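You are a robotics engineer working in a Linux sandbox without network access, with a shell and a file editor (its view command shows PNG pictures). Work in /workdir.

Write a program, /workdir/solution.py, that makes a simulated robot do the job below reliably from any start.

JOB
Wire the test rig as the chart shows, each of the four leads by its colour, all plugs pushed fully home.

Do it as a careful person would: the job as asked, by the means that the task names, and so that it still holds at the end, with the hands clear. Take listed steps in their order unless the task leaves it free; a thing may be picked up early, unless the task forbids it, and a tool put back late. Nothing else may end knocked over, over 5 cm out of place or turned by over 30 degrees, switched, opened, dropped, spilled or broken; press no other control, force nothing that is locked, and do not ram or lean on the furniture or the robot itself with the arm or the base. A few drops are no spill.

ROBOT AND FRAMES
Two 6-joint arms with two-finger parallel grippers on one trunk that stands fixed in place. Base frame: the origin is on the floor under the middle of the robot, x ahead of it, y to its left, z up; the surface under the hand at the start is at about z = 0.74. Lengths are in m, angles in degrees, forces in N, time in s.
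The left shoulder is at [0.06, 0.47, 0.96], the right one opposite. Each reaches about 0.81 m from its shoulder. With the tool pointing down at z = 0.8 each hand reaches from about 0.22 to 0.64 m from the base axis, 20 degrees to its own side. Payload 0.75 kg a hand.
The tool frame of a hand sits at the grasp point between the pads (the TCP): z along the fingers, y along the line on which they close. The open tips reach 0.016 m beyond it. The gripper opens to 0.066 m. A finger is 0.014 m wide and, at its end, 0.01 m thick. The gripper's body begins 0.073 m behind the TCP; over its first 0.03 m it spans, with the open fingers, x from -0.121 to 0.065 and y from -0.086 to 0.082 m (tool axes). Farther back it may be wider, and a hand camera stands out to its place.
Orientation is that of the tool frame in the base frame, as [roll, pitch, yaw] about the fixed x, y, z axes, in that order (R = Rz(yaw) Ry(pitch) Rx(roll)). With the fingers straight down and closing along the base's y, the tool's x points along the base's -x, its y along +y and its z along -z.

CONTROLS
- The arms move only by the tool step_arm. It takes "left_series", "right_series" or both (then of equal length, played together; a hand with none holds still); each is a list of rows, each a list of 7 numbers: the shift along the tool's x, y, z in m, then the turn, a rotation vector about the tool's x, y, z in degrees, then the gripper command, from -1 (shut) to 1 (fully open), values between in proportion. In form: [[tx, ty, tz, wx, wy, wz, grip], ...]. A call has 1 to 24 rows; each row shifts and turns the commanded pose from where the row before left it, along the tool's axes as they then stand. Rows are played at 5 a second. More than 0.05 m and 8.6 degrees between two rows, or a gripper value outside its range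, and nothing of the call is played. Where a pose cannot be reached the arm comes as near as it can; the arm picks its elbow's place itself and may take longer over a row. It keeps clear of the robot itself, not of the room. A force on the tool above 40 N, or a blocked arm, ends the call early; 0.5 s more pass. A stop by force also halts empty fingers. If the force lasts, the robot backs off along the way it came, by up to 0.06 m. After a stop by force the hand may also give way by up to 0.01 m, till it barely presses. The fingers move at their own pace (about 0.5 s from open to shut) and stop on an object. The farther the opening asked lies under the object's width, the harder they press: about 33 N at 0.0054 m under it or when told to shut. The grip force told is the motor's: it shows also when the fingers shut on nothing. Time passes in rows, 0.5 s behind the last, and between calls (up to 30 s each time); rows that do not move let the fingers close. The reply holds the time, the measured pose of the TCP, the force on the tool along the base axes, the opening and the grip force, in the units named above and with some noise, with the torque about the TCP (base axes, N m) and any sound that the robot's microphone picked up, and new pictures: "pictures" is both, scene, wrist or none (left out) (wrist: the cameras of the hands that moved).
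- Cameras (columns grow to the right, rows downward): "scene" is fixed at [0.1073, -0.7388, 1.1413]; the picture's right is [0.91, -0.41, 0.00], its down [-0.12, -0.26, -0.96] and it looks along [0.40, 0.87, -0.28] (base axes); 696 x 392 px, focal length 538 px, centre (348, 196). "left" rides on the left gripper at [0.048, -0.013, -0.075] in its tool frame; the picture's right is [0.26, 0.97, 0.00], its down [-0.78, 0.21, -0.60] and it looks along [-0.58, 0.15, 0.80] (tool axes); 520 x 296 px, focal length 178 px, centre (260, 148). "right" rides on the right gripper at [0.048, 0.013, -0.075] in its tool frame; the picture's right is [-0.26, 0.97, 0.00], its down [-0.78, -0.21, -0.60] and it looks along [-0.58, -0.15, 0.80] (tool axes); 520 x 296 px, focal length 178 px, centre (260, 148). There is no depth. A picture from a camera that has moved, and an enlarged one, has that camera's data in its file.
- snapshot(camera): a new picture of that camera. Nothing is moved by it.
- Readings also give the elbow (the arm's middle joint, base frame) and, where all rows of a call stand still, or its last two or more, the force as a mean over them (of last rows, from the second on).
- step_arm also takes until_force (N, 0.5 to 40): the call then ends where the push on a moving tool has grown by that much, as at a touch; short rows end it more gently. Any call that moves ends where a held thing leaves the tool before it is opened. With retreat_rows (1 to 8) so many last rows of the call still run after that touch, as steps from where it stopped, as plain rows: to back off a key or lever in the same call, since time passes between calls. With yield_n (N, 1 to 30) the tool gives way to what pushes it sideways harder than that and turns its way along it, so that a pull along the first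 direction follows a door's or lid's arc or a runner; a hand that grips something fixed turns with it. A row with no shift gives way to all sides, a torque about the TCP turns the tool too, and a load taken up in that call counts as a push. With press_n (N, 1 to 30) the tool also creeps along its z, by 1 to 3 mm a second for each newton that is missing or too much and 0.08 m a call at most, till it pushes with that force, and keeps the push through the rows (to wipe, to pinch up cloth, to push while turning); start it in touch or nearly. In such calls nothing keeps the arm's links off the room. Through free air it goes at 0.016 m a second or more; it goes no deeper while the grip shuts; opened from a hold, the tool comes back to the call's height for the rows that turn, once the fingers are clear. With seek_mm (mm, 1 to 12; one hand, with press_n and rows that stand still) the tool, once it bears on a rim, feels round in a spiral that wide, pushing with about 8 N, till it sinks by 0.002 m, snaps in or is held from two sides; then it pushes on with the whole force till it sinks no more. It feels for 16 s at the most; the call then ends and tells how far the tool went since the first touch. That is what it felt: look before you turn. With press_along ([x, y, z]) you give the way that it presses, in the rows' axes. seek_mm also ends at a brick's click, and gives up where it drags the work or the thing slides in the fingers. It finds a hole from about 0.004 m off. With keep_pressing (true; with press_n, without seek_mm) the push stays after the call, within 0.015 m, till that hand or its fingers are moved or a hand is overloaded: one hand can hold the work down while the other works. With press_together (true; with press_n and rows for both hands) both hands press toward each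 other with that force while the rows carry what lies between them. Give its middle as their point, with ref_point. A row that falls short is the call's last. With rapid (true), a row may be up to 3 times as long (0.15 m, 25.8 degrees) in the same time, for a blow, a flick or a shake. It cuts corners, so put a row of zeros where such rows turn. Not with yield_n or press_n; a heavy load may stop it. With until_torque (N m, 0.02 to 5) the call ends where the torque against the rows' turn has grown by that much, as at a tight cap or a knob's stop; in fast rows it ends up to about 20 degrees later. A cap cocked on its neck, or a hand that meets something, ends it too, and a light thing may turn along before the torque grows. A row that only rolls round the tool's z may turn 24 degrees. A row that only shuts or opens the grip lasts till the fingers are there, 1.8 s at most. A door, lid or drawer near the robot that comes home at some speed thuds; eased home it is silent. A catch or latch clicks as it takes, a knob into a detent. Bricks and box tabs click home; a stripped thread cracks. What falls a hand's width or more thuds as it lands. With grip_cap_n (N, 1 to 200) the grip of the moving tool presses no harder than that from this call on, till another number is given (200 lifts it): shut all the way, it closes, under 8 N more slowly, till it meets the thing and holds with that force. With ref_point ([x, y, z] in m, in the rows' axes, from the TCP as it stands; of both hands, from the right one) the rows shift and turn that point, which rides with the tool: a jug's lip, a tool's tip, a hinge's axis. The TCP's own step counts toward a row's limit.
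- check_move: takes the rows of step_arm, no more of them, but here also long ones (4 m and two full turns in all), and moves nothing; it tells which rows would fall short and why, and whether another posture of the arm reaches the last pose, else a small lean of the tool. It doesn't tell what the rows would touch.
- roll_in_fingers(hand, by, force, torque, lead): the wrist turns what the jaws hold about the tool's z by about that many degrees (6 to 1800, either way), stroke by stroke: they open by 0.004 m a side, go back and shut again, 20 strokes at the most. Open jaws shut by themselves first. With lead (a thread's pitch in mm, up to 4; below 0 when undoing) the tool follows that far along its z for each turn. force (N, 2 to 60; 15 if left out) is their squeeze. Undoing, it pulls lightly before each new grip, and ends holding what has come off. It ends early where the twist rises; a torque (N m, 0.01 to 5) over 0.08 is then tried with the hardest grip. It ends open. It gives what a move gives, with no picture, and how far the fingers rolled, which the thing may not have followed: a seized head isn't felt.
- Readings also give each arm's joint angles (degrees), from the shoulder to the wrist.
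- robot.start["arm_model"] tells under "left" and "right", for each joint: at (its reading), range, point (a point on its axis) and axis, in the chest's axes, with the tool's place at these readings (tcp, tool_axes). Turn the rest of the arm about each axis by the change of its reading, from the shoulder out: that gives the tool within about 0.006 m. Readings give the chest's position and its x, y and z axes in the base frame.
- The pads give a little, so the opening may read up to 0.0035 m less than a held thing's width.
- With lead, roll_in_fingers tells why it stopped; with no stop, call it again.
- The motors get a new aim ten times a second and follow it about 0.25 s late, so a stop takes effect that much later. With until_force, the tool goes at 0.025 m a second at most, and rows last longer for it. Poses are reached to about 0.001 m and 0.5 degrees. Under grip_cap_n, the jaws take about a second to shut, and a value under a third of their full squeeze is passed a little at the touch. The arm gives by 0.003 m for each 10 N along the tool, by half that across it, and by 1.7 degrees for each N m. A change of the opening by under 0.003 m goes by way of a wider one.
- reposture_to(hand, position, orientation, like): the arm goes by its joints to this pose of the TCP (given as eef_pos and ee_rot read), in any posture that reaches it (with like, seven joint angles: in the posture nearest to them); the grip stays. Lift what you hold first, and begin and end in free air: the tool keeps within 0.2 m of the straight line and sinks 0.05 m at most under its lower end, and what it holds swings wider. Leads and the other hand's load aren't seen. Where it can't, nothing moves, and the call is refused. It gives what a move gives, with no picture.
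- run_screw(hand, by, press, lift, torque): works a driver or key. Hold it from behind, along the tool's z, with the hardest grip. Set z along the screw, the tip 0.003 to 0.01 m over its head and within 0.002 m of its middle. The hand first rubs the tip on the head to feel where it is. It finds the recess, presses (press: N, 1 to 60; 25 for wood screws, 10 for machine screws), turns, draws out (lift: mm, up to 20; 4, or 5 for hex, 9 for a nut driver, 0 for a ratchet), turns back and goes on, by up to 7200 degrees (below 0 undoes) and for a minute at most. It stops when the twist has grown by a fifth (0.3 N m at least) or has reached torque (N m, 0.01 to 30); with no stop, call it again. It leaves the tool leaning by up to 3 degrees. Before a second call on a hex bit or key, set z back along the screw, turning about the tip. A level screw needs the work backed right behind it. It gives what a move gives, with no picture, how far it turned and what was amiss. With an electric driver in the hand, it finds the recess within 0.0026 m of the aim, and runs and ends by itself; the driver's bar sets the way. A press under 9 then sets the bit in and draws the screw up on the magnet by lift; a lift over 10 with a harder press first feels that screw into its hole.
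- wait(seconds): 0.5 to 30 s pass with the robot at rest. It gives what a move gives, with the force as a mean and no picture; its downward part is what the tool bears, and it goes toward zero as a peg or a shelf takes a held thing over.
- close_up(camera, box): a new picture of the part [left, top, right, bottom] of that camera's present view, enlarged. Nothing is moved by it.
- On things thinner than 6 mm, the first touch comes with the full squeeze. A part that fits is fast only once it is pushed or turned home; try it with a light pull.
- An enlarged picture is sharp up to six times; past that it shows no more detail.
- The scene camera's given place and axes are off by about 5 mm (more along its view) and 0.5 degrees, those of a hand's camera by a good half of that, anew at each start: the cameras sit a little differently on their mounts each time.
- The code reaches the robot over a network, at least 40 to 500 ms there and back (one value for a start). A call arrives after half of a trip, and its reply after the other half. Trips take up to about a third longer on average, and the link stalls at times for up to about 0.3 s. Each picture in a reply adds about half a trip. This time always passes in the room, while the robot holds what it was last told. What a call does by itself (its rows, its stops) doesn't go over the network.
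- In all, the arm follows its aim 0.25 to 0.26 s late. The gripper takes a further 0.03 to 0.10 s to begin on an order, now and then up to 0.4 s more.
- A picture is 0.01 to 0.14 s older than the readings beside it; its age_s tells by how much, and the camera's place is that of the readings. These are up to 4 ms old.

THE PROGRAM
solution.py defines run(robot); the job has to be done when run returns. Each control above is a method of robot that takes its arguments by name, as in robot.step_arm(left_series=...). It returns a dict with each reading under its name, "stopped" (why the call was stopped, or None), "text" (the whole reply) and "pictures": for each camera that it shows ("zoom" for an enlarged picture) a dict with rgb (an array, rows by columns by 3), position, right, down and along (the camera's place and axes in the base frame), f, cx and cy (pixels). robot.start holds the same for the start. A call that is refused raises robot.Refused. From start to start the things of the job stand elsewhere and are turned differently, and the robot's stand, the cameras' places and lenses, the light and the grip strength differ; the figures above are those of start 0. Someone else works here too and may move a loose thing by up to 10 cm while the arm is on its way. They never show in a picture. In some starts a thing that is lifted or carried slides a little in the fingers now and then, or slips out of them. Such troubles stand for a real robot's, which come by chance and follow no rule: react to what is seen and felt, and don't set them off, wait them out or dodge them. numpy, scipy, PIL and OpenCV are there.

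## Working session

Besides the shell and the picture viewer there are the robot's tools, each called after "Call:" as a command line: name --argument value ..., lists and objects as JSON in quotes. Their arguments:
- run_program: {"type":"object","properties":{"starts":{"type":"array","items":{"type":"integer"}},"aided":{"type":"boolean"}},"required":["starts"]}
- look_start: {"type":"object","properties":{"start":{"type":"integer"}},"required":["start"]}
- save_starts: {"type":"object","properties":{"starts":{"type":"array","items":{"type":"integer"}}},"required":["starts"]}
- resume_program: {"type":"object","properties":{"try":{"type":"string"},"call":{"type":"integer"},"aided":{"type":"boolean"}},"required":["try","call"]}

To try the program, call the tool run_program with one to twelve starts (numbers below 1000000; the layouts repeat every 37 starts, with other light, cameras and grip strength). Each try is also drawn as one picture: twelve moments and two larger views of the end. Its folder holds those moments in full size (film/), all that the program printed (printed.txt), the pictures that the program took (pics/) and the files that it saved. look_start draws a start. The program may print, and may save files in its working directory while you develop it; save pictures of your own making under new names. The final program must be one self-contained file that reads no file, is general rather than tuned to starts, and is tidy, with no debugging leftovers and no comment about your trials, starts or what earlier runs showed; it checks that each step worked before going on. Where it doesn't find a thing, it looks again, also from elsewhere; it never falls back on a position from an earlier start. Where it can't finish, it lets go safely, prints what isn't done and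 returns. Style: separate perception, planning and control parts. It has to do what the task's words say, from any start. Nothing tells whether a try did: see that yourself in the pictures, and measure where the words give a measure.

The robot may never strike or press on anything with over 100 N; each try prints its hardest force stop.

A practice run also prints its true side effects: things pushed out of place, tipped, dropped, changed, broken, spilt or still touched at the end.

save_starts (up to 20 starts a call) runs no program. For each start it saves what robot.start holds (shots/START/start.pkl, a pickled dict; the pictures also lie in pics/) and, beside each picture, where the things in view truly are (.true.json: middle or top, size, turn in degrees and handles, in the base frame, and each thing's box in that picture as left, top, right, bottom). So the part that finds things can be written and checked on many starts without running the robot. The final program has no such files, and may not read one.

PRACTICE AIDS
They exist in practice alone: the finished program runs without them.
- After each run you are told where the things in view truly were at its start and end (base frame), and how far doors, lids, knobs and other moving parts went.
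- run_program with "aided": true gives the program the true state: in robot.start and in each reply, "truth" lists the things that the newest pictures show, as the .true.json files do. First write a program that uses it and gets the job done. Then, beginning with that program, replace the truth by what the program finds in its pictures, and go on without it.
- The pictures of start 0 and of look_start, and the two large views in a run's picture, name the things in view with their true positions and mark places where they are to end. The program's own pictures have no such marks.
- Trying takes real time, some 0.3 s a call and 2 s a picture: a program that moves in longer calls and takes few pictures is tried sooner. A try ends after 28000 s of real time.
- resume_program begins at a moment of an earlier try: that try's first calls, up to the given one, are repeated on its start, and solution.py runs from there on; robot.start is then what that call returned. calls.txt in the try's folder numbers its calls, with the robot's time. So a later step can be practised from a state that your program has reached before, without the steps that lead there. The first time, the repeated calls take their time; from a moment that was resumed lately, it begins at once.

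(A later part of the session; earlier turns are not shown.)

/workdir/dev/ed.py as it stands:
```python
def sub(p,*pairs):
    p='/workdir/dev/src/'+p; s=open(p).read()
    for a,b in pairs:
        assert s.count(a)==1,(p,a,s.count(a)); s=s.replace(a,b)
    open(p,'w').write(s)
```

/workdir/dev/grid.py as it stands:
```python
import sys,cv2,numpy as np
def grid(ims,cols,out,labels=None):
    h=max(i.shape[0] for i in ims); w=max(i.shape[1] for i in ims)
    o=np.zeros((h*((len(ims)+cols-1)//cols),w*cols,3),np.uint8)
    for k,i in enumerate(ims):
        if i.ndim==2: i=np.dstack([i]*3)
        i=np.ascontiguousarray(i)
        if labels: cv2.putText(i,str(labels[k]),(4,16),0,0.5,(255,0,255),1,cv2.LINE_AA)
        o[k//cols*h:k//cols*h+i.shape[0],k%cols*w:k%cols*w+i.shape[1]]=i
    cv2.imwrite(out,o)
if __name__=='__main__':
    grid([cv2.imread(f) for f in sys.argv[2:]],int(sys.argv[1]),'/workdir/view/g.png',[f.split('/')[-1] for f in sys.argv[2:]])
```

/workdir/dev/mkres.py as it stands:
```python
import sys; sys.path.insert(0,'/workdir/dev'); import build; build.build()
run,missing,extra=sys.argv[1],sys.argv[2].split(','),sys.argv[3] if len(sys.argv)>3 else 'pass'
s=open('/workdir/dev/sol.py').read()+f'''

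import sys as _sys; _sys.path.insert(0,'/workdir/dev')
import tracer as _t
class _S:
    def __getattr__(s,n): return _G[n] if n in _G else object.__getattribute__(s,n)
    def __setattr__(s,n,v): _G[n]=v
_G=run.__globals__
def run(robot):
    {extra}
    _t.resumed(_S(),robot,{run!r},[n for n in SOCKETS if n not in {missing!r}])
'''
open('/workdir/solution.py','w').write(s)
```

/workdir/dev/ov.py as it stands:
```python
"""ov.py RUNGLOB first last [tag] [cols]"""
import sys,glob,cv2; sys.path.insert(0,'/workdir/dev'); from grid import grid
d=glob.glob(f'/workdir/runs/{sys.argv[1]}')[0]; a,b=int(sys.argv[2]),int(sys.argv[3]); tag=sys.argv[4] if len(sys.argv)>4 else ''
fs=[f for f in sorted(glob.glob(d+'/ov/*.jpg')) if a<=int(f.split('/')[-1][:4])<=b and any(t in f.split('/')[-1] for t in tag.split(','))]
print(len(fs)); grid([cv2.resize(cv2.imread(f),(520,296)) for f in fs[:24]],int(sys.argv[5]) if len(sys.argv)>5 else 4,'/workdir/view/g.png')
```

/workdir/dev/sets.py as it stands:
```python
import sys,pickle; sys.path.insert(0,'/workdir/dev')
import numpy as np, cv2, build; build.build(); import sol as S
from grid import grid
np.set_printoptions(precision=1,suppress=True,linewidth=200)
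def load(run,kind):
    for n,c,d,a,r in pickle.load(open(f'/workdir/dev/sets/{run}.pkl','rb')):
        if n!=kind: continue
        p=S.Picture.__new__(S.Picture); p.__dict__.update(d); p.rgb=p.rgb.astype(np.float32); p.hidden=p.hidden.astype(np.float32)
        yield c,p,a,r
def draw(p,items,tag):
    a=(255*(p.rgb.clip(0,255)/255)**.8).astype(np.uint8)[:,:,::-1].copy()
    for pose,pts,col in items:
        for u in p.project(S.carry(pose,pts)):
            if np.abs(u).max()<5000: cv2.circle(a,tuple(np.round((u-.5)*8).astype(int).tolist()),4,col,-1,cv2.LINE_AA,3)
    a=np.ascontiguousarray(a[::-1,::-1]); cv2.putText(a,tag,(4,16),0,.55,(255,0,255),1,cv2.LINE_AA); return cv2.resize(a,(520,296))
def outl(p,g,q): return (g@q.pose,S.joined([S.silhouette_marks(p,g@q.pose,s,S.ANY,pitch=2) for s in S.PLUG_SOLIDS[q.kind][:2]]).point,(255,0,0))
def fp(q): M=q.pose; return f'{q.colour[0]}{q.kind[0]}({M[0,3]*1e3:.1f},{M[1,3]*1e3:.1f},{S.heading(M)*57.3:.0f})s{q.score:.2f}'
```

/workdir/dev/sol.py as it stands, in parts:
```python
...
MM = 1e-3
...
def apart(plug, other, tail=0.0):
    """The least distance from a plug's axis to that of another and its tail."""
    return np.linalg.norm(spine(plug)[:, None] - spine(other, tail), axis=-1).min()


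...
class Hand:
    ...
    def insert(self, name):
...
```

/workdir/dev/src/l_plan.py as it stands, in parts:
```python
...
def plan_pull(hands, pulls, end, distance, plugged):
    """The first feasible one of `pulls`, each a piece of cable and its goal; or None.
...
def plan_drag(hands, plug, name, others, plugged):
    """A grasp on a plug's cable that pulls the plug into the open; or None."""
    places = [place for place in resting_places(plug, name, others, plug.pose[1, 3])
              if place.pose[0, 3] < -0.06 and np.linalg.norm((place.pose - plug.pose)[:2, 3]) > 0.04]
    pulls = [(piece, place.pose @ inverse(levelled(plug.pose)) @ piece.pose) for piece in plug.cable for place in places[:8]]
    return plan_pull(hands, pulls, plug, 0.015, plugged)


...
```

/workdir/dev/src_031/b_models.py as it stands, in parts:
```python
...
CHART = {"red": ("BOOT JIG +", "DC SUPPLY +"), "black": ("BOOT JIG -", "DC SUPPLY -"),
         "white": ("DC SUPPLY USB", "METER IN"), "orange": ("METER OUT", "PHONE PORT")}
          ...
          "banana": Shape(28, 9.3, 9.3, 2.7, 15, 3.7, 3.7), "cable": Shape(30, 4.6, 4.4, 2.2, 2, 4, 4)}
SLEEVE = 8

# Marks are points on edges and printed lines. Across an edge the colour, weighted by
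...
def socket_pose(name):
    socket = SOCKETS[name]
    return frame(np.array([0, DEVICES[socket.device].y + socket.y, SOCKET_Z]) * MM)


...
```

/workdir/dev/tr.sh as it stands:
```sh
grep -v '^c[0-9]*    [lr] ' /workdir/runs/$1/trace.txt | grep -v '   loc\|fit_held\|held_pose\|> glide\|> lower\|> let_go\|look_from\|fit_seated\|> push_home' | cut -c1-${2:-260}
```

```bash
cd /workdir; sh dev/tr.sh 033_start135 200 | grep -v 'choose_move -> None\|loose_plugs -> \[\]\|plan_entry' | head -70; python dev/ov.py 033_start135 0 450 find 4
```

```text
c0 mount left True [ 50.  -13.2 -76.3]
c0 mount right True [ 44.9  13.6 -76.3]
c5 = loose_plugs -> [bb(-75.7,-27.4,4.6 y-49 p0.0 r0) s0.98 room3/20 FOULED]
c9 = loose_plugs -> [bb(-75.2,-26.2,4.6 y-51 p0.1 r-0) s0.93 room3/20]
c13 = choose_move -> [bb(-75.2,-26.2,4.6 y-51 p0.1 r-0) s0.93 room3/20, DC SUPPLY -, False]
c13 = plan -> grasp left lean20 back19 ease10
c17 = loose_plugs -> [bb(-74.7,-27.7,4.6 y-49 p0.3 r-1) s0.88 room2/20 FOULED]
c17 = look_closer -> bb(-74.7,-27.7,4.6 y-49 p0.3 r-1) s0.88 room2/20 FOULED
c17 = plan_drag -> grasp left lean5 back19 ease9 bc(-160.3,73.1,2.2 y-53 p-0.0 r0) s1.00 room20/14 to (-202.2,-75.8,2.3 y-4 p-0.0 r0)
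c17 = plan -> grasp left lean5 back19 ease9 bc(-160.3,73.1,2.2 y-53 p-0.0 r0) s1.00 room20/14 to (-202.2,-75.8,2.3 y-4 p-0.0 r0)
c17 = plan_drag -> grasp left lean5 back19 ease9 bc(-160.3,73.1,2.2 y-53 p-0.0 r0) s1.00 room20/14 to (-202.2,-75.8,2.3 y-4 p-0.0 r0)
c17 = plan -> grasp left lean5 back19 ease9 bc(-160.3,73.1,2.2 y-53 p-0.0 r0) s1.00 room20/14 to (-202.2,-75.8,2.3 y-4 p-0.0 r0)
c20 > pick left bc(-160.3,73.1,2.2 y-53 p-0.0 r0) s1.00 room20/14 (-19.0,0.0,14.3 y180 p5.0 r180) [., ., ., ., ., ., ., ., ., ., .]
c32 > drag left (-202.2,-75.8,2.3 y-4 p-0.0 r0)
c33 !! drag the left arm was stopped: stopped in row 24 (left hand): the force on the tool changed by as much as was asked; the commanded pose now lies on the row's line, as far along as the tool got
c39 = loose_plugs -> [bb(-89.7,-39.6,4.6 y-37 p0.1 r0) s1.00 room20/16 FOULED]
c39 = choose_move -> [bb(-89.7,-39.6,4.6 y-37 p0.1 r0) s1.00 room20/16 FOULED, DC SUPPLY -, False]
c39 = plan_drag -> grasp left lean15 back19 ease11 bc(-126.4,-11.9,2.2 y-35 p-0.0 r0) s1.00 room20/20 to (-116.0,0.7,2.3 y2 p-0.0 r0)
c39 = plan -> grasp left lean15 back19 ease11 bc(-126.4,-11.9,2.2 y-35 p-0.0 r0) s1.00 room20/20 to (-116.0,0.7,2.3 y2 p-0.0 r0)
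c42 > pick left bc(-126.4,-11.9,2.2 y-35 p-0.0 r0) s1.00 room20/20 (-19.0,0.0,15.1 y180 p15.0 r180) [., ., ., ., ., ., ., ., ., ., .]
c53 > drag left (-116.0,0.7,2.3 y2 p-0.0 r0)
c65 = loose_plugs -> [bb(-67.4,-12.8,4.5 y-14 p0.2 r0) s0.96 room14/20 FOULED]
c65 = choose_move -> [bb(-67.4,-12.8,4.5 y-14 p0.2 r0) s0.96 room14/20 FOULED, DC SUPPLY -, False]
c65 = plan -> grasp left lean25 back19 ease12
c69 = loose_plugs -> [bb(-66.0,-14.0,4.7 y-14 p0.2 r-1) s0.96 room14/20 FOULED]
c69 = look_closer -> bb(-66.0,-14.0,4.7 y-14 p0.2 r-1) s0.96 room14/20 FOULED
c69 = plan -> grasp left lean25 back19 ease12
c69 > pick left bb(-66.0,-14.0,4.7 y-14 p0.2 r-1) s0.96 room14/20 FOULED (-19.0,0.0,12.8 y180 p25.0 r180) [., ., ., ., ., ., ., ., ., ., .]
c81 > unhook left [., ., ., ., ., ., ., ., ., ., .]
c82 > insert left DC SUPPLY -
c99 = in_line -> True
c103 = push_home -> True
c105 > inspect .
c109 = gaps -> {'BOOT JIG +': 4.9, 'BOOT JIG -': 2.0}
c113 = gaps -> {'DC SUPPLY +': None, 'DC SUPPLY -': 0.1, 'DC SUPPLY USB': None}
c118 = gaps -> {'METER IN': -0.2, 'METER OUT': -0.3}
c122 = gaps -> {'PHONE PORT': 0.5}
c122 > reseat . BOOT JIG + 0.0049
c126 > pick left rb(-4.9,165.0,40.0 y0 p-0.0 r0) s1.00 room20/20 (-19.0,0.0,12.8 y180 p20.0 r180) [., ., ., ., ., ., ., ., ., ., .]
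c138 = push_home -> True
c141 > reseat . BOOT JIG - 0.0020
c144 > pick left bb(-2.0,125.0,40.0 y0 p-0.0 r0) s1.00 room20/20 (-19.0,0.0,12.8 y180 p25.0 r180) [., ., ., ., ., ., ., ., ., ., .]
c155 = push_home -> True
c157 > reseat . DC SUPPLY + 0.0000
c160 > pick left rb(0.0,44.0,40.0 y0 p-0.0 r0) s1.00 room20/20 (-19.0,0.0,12.8 y180 p25.0 r180) [., ., ., ., ., ., ., ., ., ., .]
c169 !! pick the plug is not in the fingers
c171 !! reseat the plug is not in the fingers
c171 > reseat . DC SUPPLY USB 0.0000
c174 > pick left ww(0.0,-40.0,40.0 y0 p-0.0 r0) s1.00 room20/20 (-19.0,0.0,13.4 y180 p25.0 r180) [., ., ., ., ., ., ., ., ., .]
c183 !! pick the plug is not in the fingers
c185 !! reseat the plug is not in the fingers
c193 = loose_plugs -> [rb(-37.4,-22.2,4.6 y-40 p0.1 r-0) s0.92 room20/3 under-black2 FOULED]
c193 = choose_move -> [rb(-37.4,-22.2,4.6 y-40 p0.1 r-0) s0.92 room20/3 under-black2 FOULED, DC SUPPLY +, False]
c193 = plan_drag -> grasp left lean15 back19 ease11 rc(-104.1,32.1,2.2 y-32 p-0.0 r0) s1.00 room20/20 to (-156.0,46.5,2.2 y8 p-0.0 r0)
c193 = plan -> grasp left lean15 back19 ease11 rc(-104.1,32.1,2.2 y-32 p-0.0 r0) s1.00 room20/20 to (-156.0,46.5,2.2 y8 p-0.0 r0)
c196 > pick left rc(-104.1,32.1,2.2 y-32 p-0.0 r0) s1.00 room20/20 (-19.0,0.0,15.1 y180 p15.0 r180) [., ., ., ., ., ., ., ., ., .]
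c206 > drag left (-156.0,46.5,2.2 y8 p-0.0 r0)
c218 = loose_plugs -> [rb(-69.4,39.1,4.7 y-9 p0.0 r0) s0.97 room20/20]
c218 = choose_move -> [rb(-69.4,39.1,4.7 y-9 p0.0 r0) s0.97 room20/20, DC SUPPLY +, False]
c218 = plan -> grasp left lean25 back19 ease12
c221 = loose_plugs -> [rb(-68.2,38.4,4.7 y-9 p0.4 r-2) s1.00 room20/20]
c221 = look_closer -> rb(-68.2,38.4,4.7 y-9 p0.4 r-2) s1.00 room20/20
c221 = plan -> grasp left lean25 back19 ease12
c221 > pick left rb(-68.2,38.4,4.7 y-9 p0.4 r-2) s1.00 room20/20 (-19.0,0.0,12.8 y180 p25.0 r180) [., ., ., ., ., ., ., ., ., .]
c232 > insert left DC SUPPLY +
c251 = in_line -> True
c255 = push_home -> True
c309 > inspect .
c314 = gaps -> {'BOOT JIG +': 0.6, 'BOOT JIG -': 0.2}
c318 = gaps -> {'DC SUPPLY +': 0.4, 'DC SUPPLY -': -0.0, 'DC SUPPLY USB': None}
30
```

View /workdir/view/g.png

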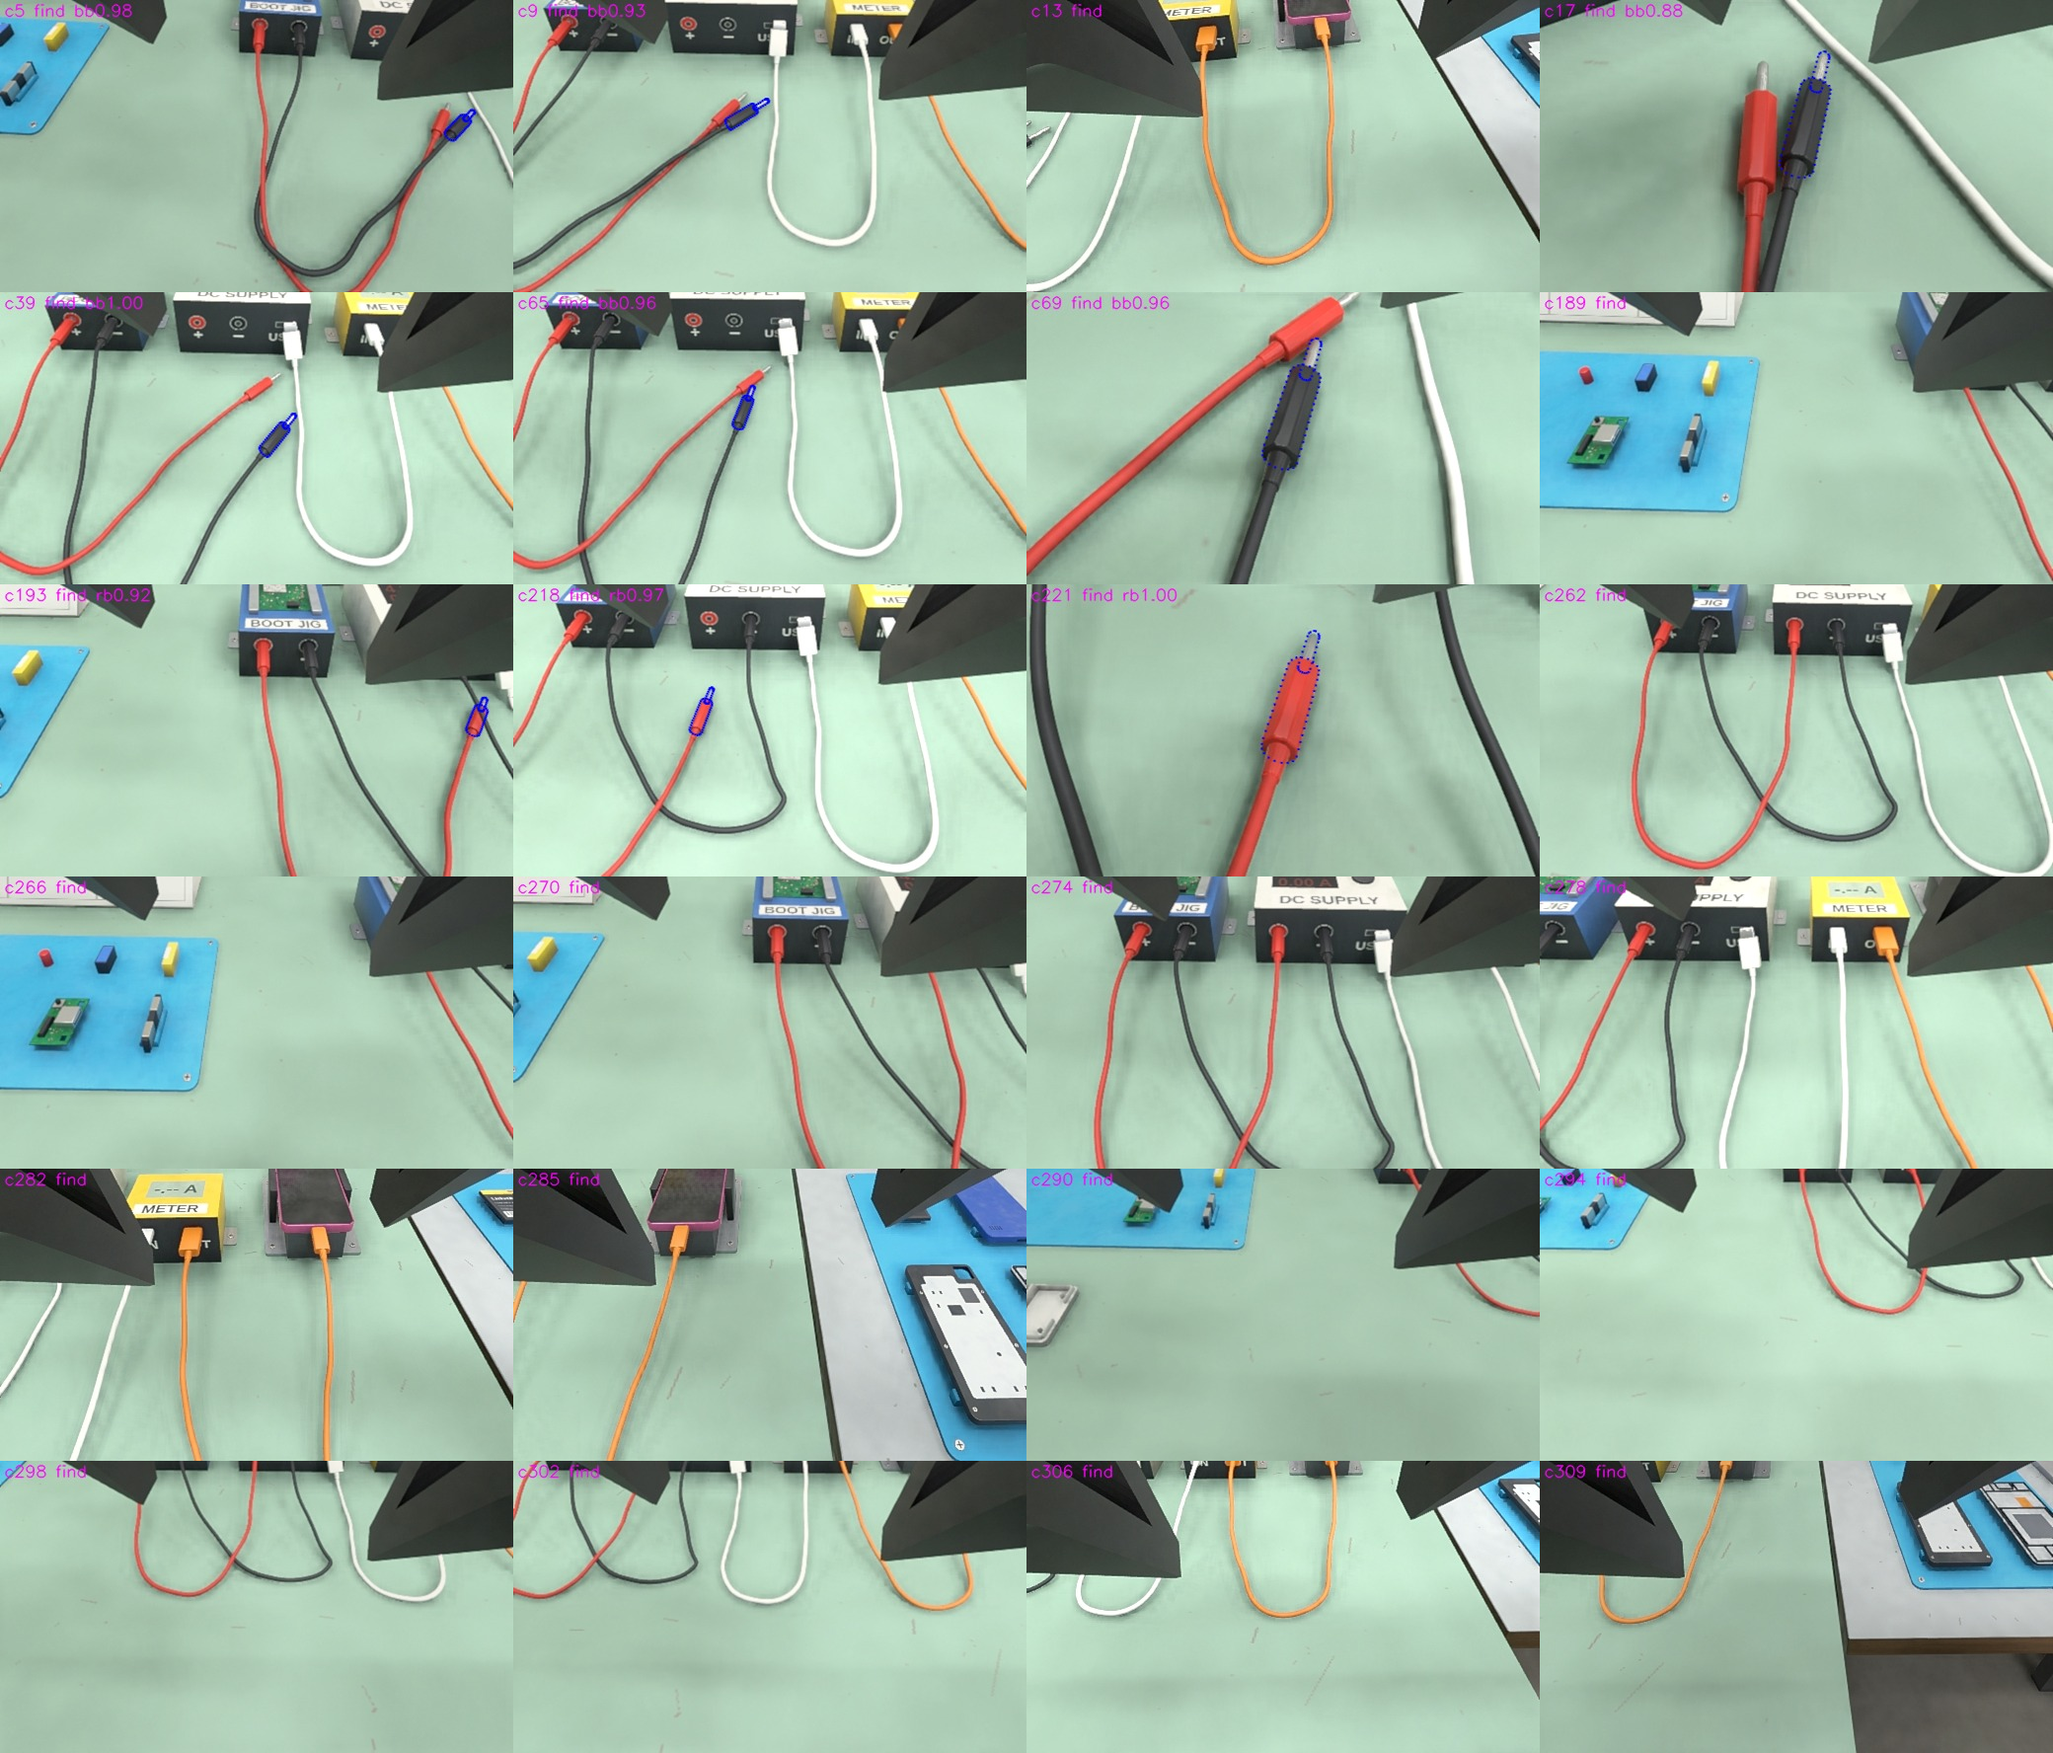

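```bash
cd /workdir; sh dev/tr.sh 033_start135 200 | grep -v 'choose_move -> None\|loose_plugs -> \[\]\|plan_entry' | sed -n 71,100p; grep -n -i 'stop' runs/033_start135/trace.txt | cut -c1-250 | head; grep -n '^c3[0-4] ' runs/033_start135/trace.txt | cut -c1-220; grep -c . runs/033_start135/calls.txt; grep -i 'stop\|force' runs/033_start135/calls.txt | head
```

```text
c323 = gaps -> {'METER IN': -0.2, 'METER OUT': -0.3}
c327 = gaps -> {'PHONE PORT': 0.6}
c327 > tug . DC SUPPLY USB
c331 = plan_tug -> grasp left lean25 back19 ease11 wc(-113.6,-50.1,2.2 y-6 p-0.0 r0) s1.00 room20/20 to (-174.3,-56.9,2.2 y-6 p-0.0 r0)
c335 > pick left wc(-113.6,-50.1,2.2 y-6 p-0.0 r0) s1.00 room20/20 (-19.0,0.0,15.3 y180 p25.0 r180) [., ., ., ., ., ., ., ., ., ., .]
c350 > drag left (-174.3,-56.9,2.2 y-6 p-0.0 r0)
c369 = loose_plugs -> [ww(-47.7,-67.2,4.2 y-16 p-0.0 r0) s0.86 room20/20]
c369 = choose_move -> [ww(-47.7,-67.2,4.2 y-16 p-0.0 r0) s0.86 room20/20, DC SUPPLY USB, False]
c369 = plan -> grasp left lean25 back19 ease12
c372 !! look_closer the plug is not where it was seen
c377 = loose_plugs -> [ww(-47.3,-62.6,4.1 y-9 p-0.1 r-0) s0.86 room20/20]
c377 = choose_move -> [ww(-47.3,-62.6,4.1 y-9 p-0.1 r-0) s0.86 room20/20, DC SUPPLY USB, False]
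c377 = plan -> grasp left lean25 back19 ease12
c381 = loose_plugs -> [ww(-49.0,-63.9,3.9 y-11 p0.0 r0) s0.73 room20/20 FOULED]
c381 = look_closer -> ww(-49.0,-63.9,3.9 y-11 p0.0 r0) s0.73 room20/20 FOULED
c381 = plan -> grasp left lean25 back19 ease12
c381 > pick left ww(-49.0,-63.9,3.9 y-11 p0.0 r0) s0.73 room20/20 FOULED (-19.0,0.0,13.4 y180 p25.0 r180) [., ., ., ., ., ., ., ., ., ., .]
c391 > unhook left [., ., ., ., ., ., ., ., ., ., .]
c392 > insert left DC SUPPLY USB
c413 = in_line -> True
c415 = push_home -> True
c418 > inspect .
c422 = gaps -> {'BOOT JIG +': 0.2, 'BOOT JIG -': -0.2}
c426 = gaps -> {'DC SUPPLY +': 0.4, 'DC SUPPLY -': 0.0, 'DC SUPPLY USB': 0.4}
c431 = gaps -> {'METER IN': -0.2, 'METER OUT': -0.2}
c435 = gaps -> {'PHONE PORT': 0.4}
58:c33    l 24 tcp(-184.5,-45.5,25.9 y-4 p-6.3 r3) lead [0. 0. 0.] F [ 5.1 -0.5 -0.4] o2.8 q-11/49 {'stopped': 'stopped in row 24 (left hand): the force on the tool changed by as much as was asked; the ', 'stopped in row 24 (left hand)': 'the force o
59:c33 !! drag the left arm was stopped: stopped in row 24 (left hand): the force on the tool changed by as much as was asked; the commanded pose now lies on the row's line, as far along as the tool got
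166:c103    l 3 tip(16.9,3.1,38.5 y-1 p2.0 r1) lead [0. 0. 0.] F [-2.7  1.2  6. ] o8.7 q-30/44 {'stopped': 'stopped in row 3 (left hand): the force on the tool changed by as much as was asked; the c', 'stopped in row 3 (left hand)': 'the force on the
230:c138    l 3 tip(15.6,165.6,36.3 y0 p2.6 r1) lead [0. 0. 0.] F [-4.3  1.3  8.3] o8.7 q-18/31 {'stopped': 'stopped in row 2 (left hand): the force on the tool changed by as much as was asked; the c', 'stopped in row 2 (left hand)': 'the force on th
255:c155    l 3 tip(15.1,124.9,37.2 y-0 p2.6 r1) lead [0. 0. 0.] F [-3.5  1.6  5. ] o8.5 q-28/30 {'stopped': 'stopped in row 3 (left hand): the force on the tool changed by as much as was asked; the c', 'stopped in row 3 (left hand)': 'the force on t
414:c255    l 3 tip(15.6,43.2,38.7 y-1 p2.1 r1) lead [0. 0. 0.] F [-2.6  2.3  6.5] o8.6 q-28/40 {'stopped': 'stopped in row 2 (left hand): the force on the tool changed by as much as was asked; the c', 'stopped in row 2 (left hand)': 'the force on th
701:c415    l 3 tip(13.8,-40.5,34.9 y-0 p2.5 r1) lead [0. 0. 0.] F [ 3.9 -5.2  6.5] o15.1 q-4/78 {'stopped': 'stopped in row 2 (left hand): the force on the tool changed by as much as was asked; the c', 'stopped in row 2 (left hand)': 'the force on t
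54:c30    l 1 tcp(-169.6,88.8,23.5 y-53 p-5.1 r0) lead [-5.   2.4 -6. ] F [ 1.2 -0.9  2.3] o15.8 q-1/30  
55:c31    l 1 tcp(-170.4,89.6,21.2 y-53 p-4.9 r0) lead [-2.9  3.8 -6. ] F [ 0.2 -0.9  2.7] o15.8 q-1/30  
56:c32    l 1 tcp(-169.3,89.7,21.3 y-53 p-5.1 r0) lead [-4.   3.7 -6.1] F [-0.3 -0.7  2.4] o2.6 q-1/30  
57:c32 > drag left (-202.2,-75.8,2.3 y-4 p-0.0 r0)
58:c33    l 24 tcp(-184.5,-45.5,25.9 y-4 p-6.3 r3) lead [0. 0. 0.] F [ 5.1 -0.5 -0.4] o2.8 q-11/49 {'stopped': 'stopped in row 24 (left hand): the force on the tool changed by as much as was asked; the ', 'stopped in row
59:c33 !! drag the left arm was stopped: stopped in row 24 (left hand): the force on the tool changed by as much as was asked; the commanded pose now lies on the row's line, as far along as the tool got
60:c33 > let_go left
61:c34    l 1 tcp(-187.3,-46.9,25.6 y-4 p-6.4 r3) lead [2.8 1.4 0.4] F [ 2.3 -0.2 -1.1] o19.0 q-11/49  
788
```

```bash
cd /workdir; f=$(ls shots/24/pics/*left*.true.json shots/24/*left*.true.json 2>/dev/null | head -1); echo $f; python - <<'EOF'
import json,glob
for s in (24,12,27):
  for f in glob.glob(f'/workdir/shots/{s}/**/*scene*.true.json',recursive=True):
    d=json.load(open(f)); d=d if isinstance(d,list) else d.get('things',d)
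    for t in d:
        if 'lead' in str(t.get('name','')): print(s,{k:v for k,v in t.items() if k!='box'})
EOF
cat dev/t21.py | head -30
```

```text
shots/24/pics/000_left.true.json
24 {'name': 'red test lead', 'centre': [0.314, 0.138, 0.743], 'corners': [[0.254, 0.161, 0.742], [0.249, 0.113, 0.742], [0.402, 0.112, 0.745], [0.397, 0.176, 0.745]], 'top_z': 0.745}
24 {'name': 'black test lead', 'centre': [0.313, 0.108, 0.743], 'corners': [[0.247, 0.124, 0.746], [0.248, 0.081, 0.744], [0.401, 0.083, 0.745], [0.397, 0.147, 0.745]], 'top_z': 0.746}
24 {'name': 'white test lead', 'centre': [0.305, -0.004, 0.742], 'corners': [[0.24, -0.023, 0.742], [0.389, -0.047, 0.743], [0.395, 0.017, 0.744], [0.247, 0.028, 0.742]], 'top_z': 0.744}
24 {'name': 'orange test lead', 'centre': [0.365, -0.19, 0.742], 'corners': [[0.294, -0.196, 0.742], [0.312, -0.235, 0.742], [0.46, -0.19, 0.743], [0.436, -0.13, 0.744]], 'top_z': 0.744}
12 {'name': 'red test lead', 'centre': [0.343, 0.274, 0.743], 'corners': [[0.274, 0.284, 0.742], [0.406, 0.207, 0.745], [0.435, 0.264, 0.745], [0.303, 0.323, 0.742]], 'top_z': 0.745}
12 {'name': 'black test lead', 'centre': [0.307, 0.156, 0.743], 'corners': [[0.242, 0.181, 0.742], [0.354, 0.077, 0.745], [0.394, 0.127, 0.745], [0.271, 0.214, 0.742]], 'top_z': 0.745}
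12 {'name': 'white test lead', 'centre': [0.346, -0.008, 0.743], 'corners': [[0.278, -0.027, 0.746], [0.42, -0.056, 0.743], [0.442, 0.004, 0.744], [0.291, 0.024, 0.742]], 'top_z': 0.747}
12 {'name': 'orange test lead', 'centre': [0.243, -0.071, 0.742], 'corners': [[0.173, -0.056, 0.742], [0.18, -0.099, 0.742], [0.334, -0.097, 0.743], [0.328, -0.034, 0.744]], 'top_z': 0.744}
27 {'name': 'red test lead', 'centre': [0.353, 0.33, 0.743], 'corners': [[0.284, 0.333, 0.742], [0.422, 0.27, 0.745], [0.445, 0.33, 0.745], [0.308, 0.375, 0.742]], 'top_z': 0.745}
27 {'name': 'black test lead', 'centre': [0.414, 0.277, 0.743], 'corners': [[0.344, 0.277, 0.745], [0.486, 0.22, 0.745], [0.506, 0.281, 0.745], [0.358, 0.318, 0.745]], 'top_z': 0.746}
27 {'name': 'white test lead', 'centre': [0.355, 0.179, 0.742], 'corners': [[0.287, 0.191, 0.742], [0.416, 0.107, 0.743], [0.446, 0.164, 0.744], [0.314, 0.232, 0.742]], 'top_z': 0.744}
27 {'name': 'orange test lead', 'centre': [0.377, -0.108, 0.742], 'corners': [[0.307, -0.098, 0.742], [0.32, -0.144, 0.742], [0.47, -0.128, 0.743], [0.459, -0.065, 0.744]], 'top_z': 0.744}
from sets import *
ims=[]
for c,p,a,r in load('030_start89','find_plugs'):
    if c in (335,355,377,380,383,376,181,134,54):
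        cam=a[0]; g=S.inverse(cam); items=[]
        if c>300:
            lead=S.trace_lead(p,cam,'PHONE PORT'); print(c,len(lead),[fp(q) for q in lead[:1]+lead[20:21]])
            items=[(g,np.array([S.spine(q)[6] for q in lead]).reshape(-1,3),(255,0,0))]
        else:
            pl=S.find_plugs(p,cam,a[1]); print(c,[(fp(q),{k:round(v*1e3) for k,v in q.under.items()}) for q in pl])
            print([(fp(q),fp(o)) for q in pl for o in pl if S.lies_across(q,o)])
            if c==181:
                m=S.choose_move(pl,['METER IN','METER OUT'],[],S.Counter(),[]); print(fp(m[0]),m[1:])
                print([fp(q) for q in S.resting_places(m[0],m[1],[o for o in pl if o is not m[0]],-0.166)[:6]])
        ims.append(draw(p,items,f'c{c}'))
while len(ims)%3: ims.append(ims[0]*0)
cv2.imwrite('/tmp/a.png',np.vstack([np.hstack(ims[i:i+3]) for i in range(0,len(ims),3)]))
```

```bash
cd /workdir/dev; cat > /tmp/e2.py <<'EOF'
import sys; sys.path.insert(0,'/workdir/dev')
from ed import sub
sub('b_models.py',('SLEEVE = 8\n','SLEEVE, CABLE_LENGTH = 8, 335\n'))
sub('l_plan.py',
('''    """A grasp on a plug's cable that pulls the plug into the open; or None."""
''','''    """A grasp on a plug's cable that pulls the plug into the open and leaves the cable slack; or None."""
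    def slack(piece, goal):
        spare = (CABLE_LENGTH - 30) * MM - apart(piece, plug)
        return all(np.linalg.norm((goal - socket_pose(end))[:3, 3]) < spare for end in CHART[plug.colour] if end in plugged)

'''),
('''    return plan_pull(hands, pulls, plug, 0.015, plugged)''','''    return plan_pull(hands, [pull for pull in pulls if slack(*pull)], plug, 0.015, plugged)'''))
EOF
python /tmp/e2.py; cd /workdir; sh dev/tr.sh 030_start98 160 | grep -v 'plan_entry' | tail -32
```

```text
c366 = loose_plugs -> [bb(-37.7,44.1,4.6 y-18 p0.2 r-0) s0.94 room20/11]
c366 = choose_move -> [bb(-37.7,44.1,4.6 y-18 p0.2 r-0) s0.94 room20/11, DC SUPPLY -, False]
c366 = plan -> grasp left lean20 back19 ease11
c370 = loose_plugs -> [bb(-36.9,44.9,4.4 y-18 p0.3 r-0) s0.78 room20/0 FOULED]
c370 = look_closer -> bb(-36.9,44.9,4.4 y-18 p0.3 r-0) s0.78 room20/0 FOULED
c370 = plan -> grasp left lean20 back19 ease11
c370 > pick left bb(-36.9,44.9,4.4 y-18 p0.3 r-0) s0.78 room20/0 FOULED (-19.0,0.0,12.8 y180 p20.0 r180) [., ., ., ., ., ., ., ., ., ., .]
c384 > unhook left [., ., ., ., ., ., ., ., ., ., .]
c385 > insert left DC SUPPLY -
c402 = in_line -> True
c407 = push_home -> True
c409 > inspect .
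c413 = gaps -> {'BOOT JIG +': 0.2, 'BOOT JIG -': -0.0}
c417 = gaps -> {'DC SUPPLY +': 0.3, 'DC SUPPLY -': 2.1, 'DC SUPPLY USB': -0.1}
c422 = gaps -> {'METER IN': 0.6, 'METER OUT': 0.2}
c426 = gaps -> {'PHONE PORT': 0.1}
c426 > reseat . DC SUPPLY - 0.0021
c430 > pick left bb(-2.1,4.0,40.0 y0 p-0.0 r0) s1.00 room20/20 (-19.0,0.0,12.8 y180 p25.0 r180) [., ., ., ., ., ., ., ., ., ., .]
c441 = push_home -> True
c444 > inspect .
c448 = gaps -> {'BOOT JIG +': 0.1, 'BOOT JIG -': -0.1}
c452 = gaps -> {'DC SUPPLY +': 0.4, 'DC SUPPLY -': 2.3, 'DC SUPPLY USB': -0.1}
c457 = gaps -> {'METER IN': 0.5, 'METER OUT': 0.1}
c461 = gaps -> {'PHONE PORT': 0.1}
c461 > reseat . DC SUPPLY - 0.0023
c465 > pick left bb(-2.3,4.0,40.0 y0 p-0.0 r0) s1.00 room20/20 (-19.0,0.0,12.8 y180 p25.0 r180) [., ., ., ., ., ., ., ., ., ., .]
c477 = push_home -> True
c479 > inspect .
c483 = gaps -> {'BOOT JIG +': -0.0, 'BOOT JIG -': -0.2}
c487 = gaps -> {'DC SUPPLY +': 0.6, 'DC SUPPLY -': 2.5, 'DC SUPPLY USB': 0.0}
c492 = gaps -> {'METER IN': 0.4, 'METER OUT': -0.0}
c496 = gaps -> {'PHONE PORT': 0.0}
```

```bash
cd /workdir; python dev/mkres.py 030_start98 "DC SUPPLY -"; sed -n 360,366p runs/030_start98/calls.txt
```

```text
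360 535.1 s step_arm
361 536.2 s step_arm
362 537.2 s close_up
363 539.4 s step_arm
364 540.5 s step_arm
365 541.2 s close_up
366 542.0 s close_up
```

Call:
resume_program --try "030_start98" --call 363

```text
start 98: the program ran to its end; ended at 878 s after 238 calls; force stops 0; side effects: none; picture: runs/034_start98/film.png
truly, at the start (base frame, m): red test lead middle [0.314, 0.138, 0.743]; red banana plug middle [0.421, 0.177, 0.745], turned -86.0 degrees; red banana plug middle [0.425, 0.113, 0.745], turned -86.0 degrees; black test lead middle [0.313, 0.108, 0.743]; black banana plug middle [0.421, 0.149, 0.745], turned -86.0 degrees; black banana plug middle [0.425, 0.085, 0.745], turned -87.0 degrees; white test lead middle [0.305, -0.004, 0.742]; white wide plug middle [0.414, 0.014, 0.744], turned -97.0 degrees; white narrow plug middle [0.406, -0.049, 0.743], turned -97.0 degrees; orange test lead middle [0.365, -0.19, 0.742]; orange wide plug middle [0.454, -0.124, 0.744], turned -70.0 degrees; orange narrow plug middle [0.476, -0.184, 0.743], turned -70.0 degrees; black contact bar middle [0.435, 0.49, 0.751], turned -90.0 degrees; yellow torch module middle [0.5, 0.49, 0.751], turned -90.0 degrees; green charger board middle [0.435, 0.56, 0.755], turned -90.0 degrees; blue charge display middle [0.5, 0.55, 0.75], turned -90.0 degrees
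truly, at the end (base frame, m): red test lead middle [0.391, 0.202, 0.762]; red banana plug middle [0.494, 0.275, 0.78], turned -90.0 degrees; red banana plug middle [0.494, 0.154, 0.78], turned -91.0 degrees; black test lead middle [0.39, 0.184, 0.761]; black banana plug middle [0.494, 0.235, 0.78], turned -90.0 degrees; black banana plug middle [0.494, 0.114, 0.78], turned -90.0 degrees; white test lead middle [0.389, 0.025, 0.761]; white wide plug middle [0.493, 0.07, 0.78], turned -90.0 degrees; white narrow plug middle [0.492, -0.016, 0.78], turned -90.0 degrees; orange test lead middle [0.39, -0.111, 0.762]; orange wide plug middle [0.493, -0.056, 0.78], turned -90.0 degrees; orange narrow plug middle [0.492, -0.165, 0.78], turned -90.0 degrees; small mid-frame middle [0.421, -0.386, 0.754], turned -90.0 degrees; pocketed screen frame middle [0.421, -0.478, 0.754], turned -90.0 degrees; yellow-banded battery middle [0.567, -0.386, 0.753], turned -90.0 degrees; blue back cover middle [0.571, -0.478, 0.755], turned -90.0 degrees
DC SUPPLY +: the plug is not in the fingers
DC SUPPLY +: the plug is not in the fingers
home ['BOOT JIG +', 'BOOT JIG -', 'DC SUPPLY +', 'DC SUPPLY -', 'DC SUPPLY USB', 'METER IN', 'METER OUT', 'PHONE PORT']
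```

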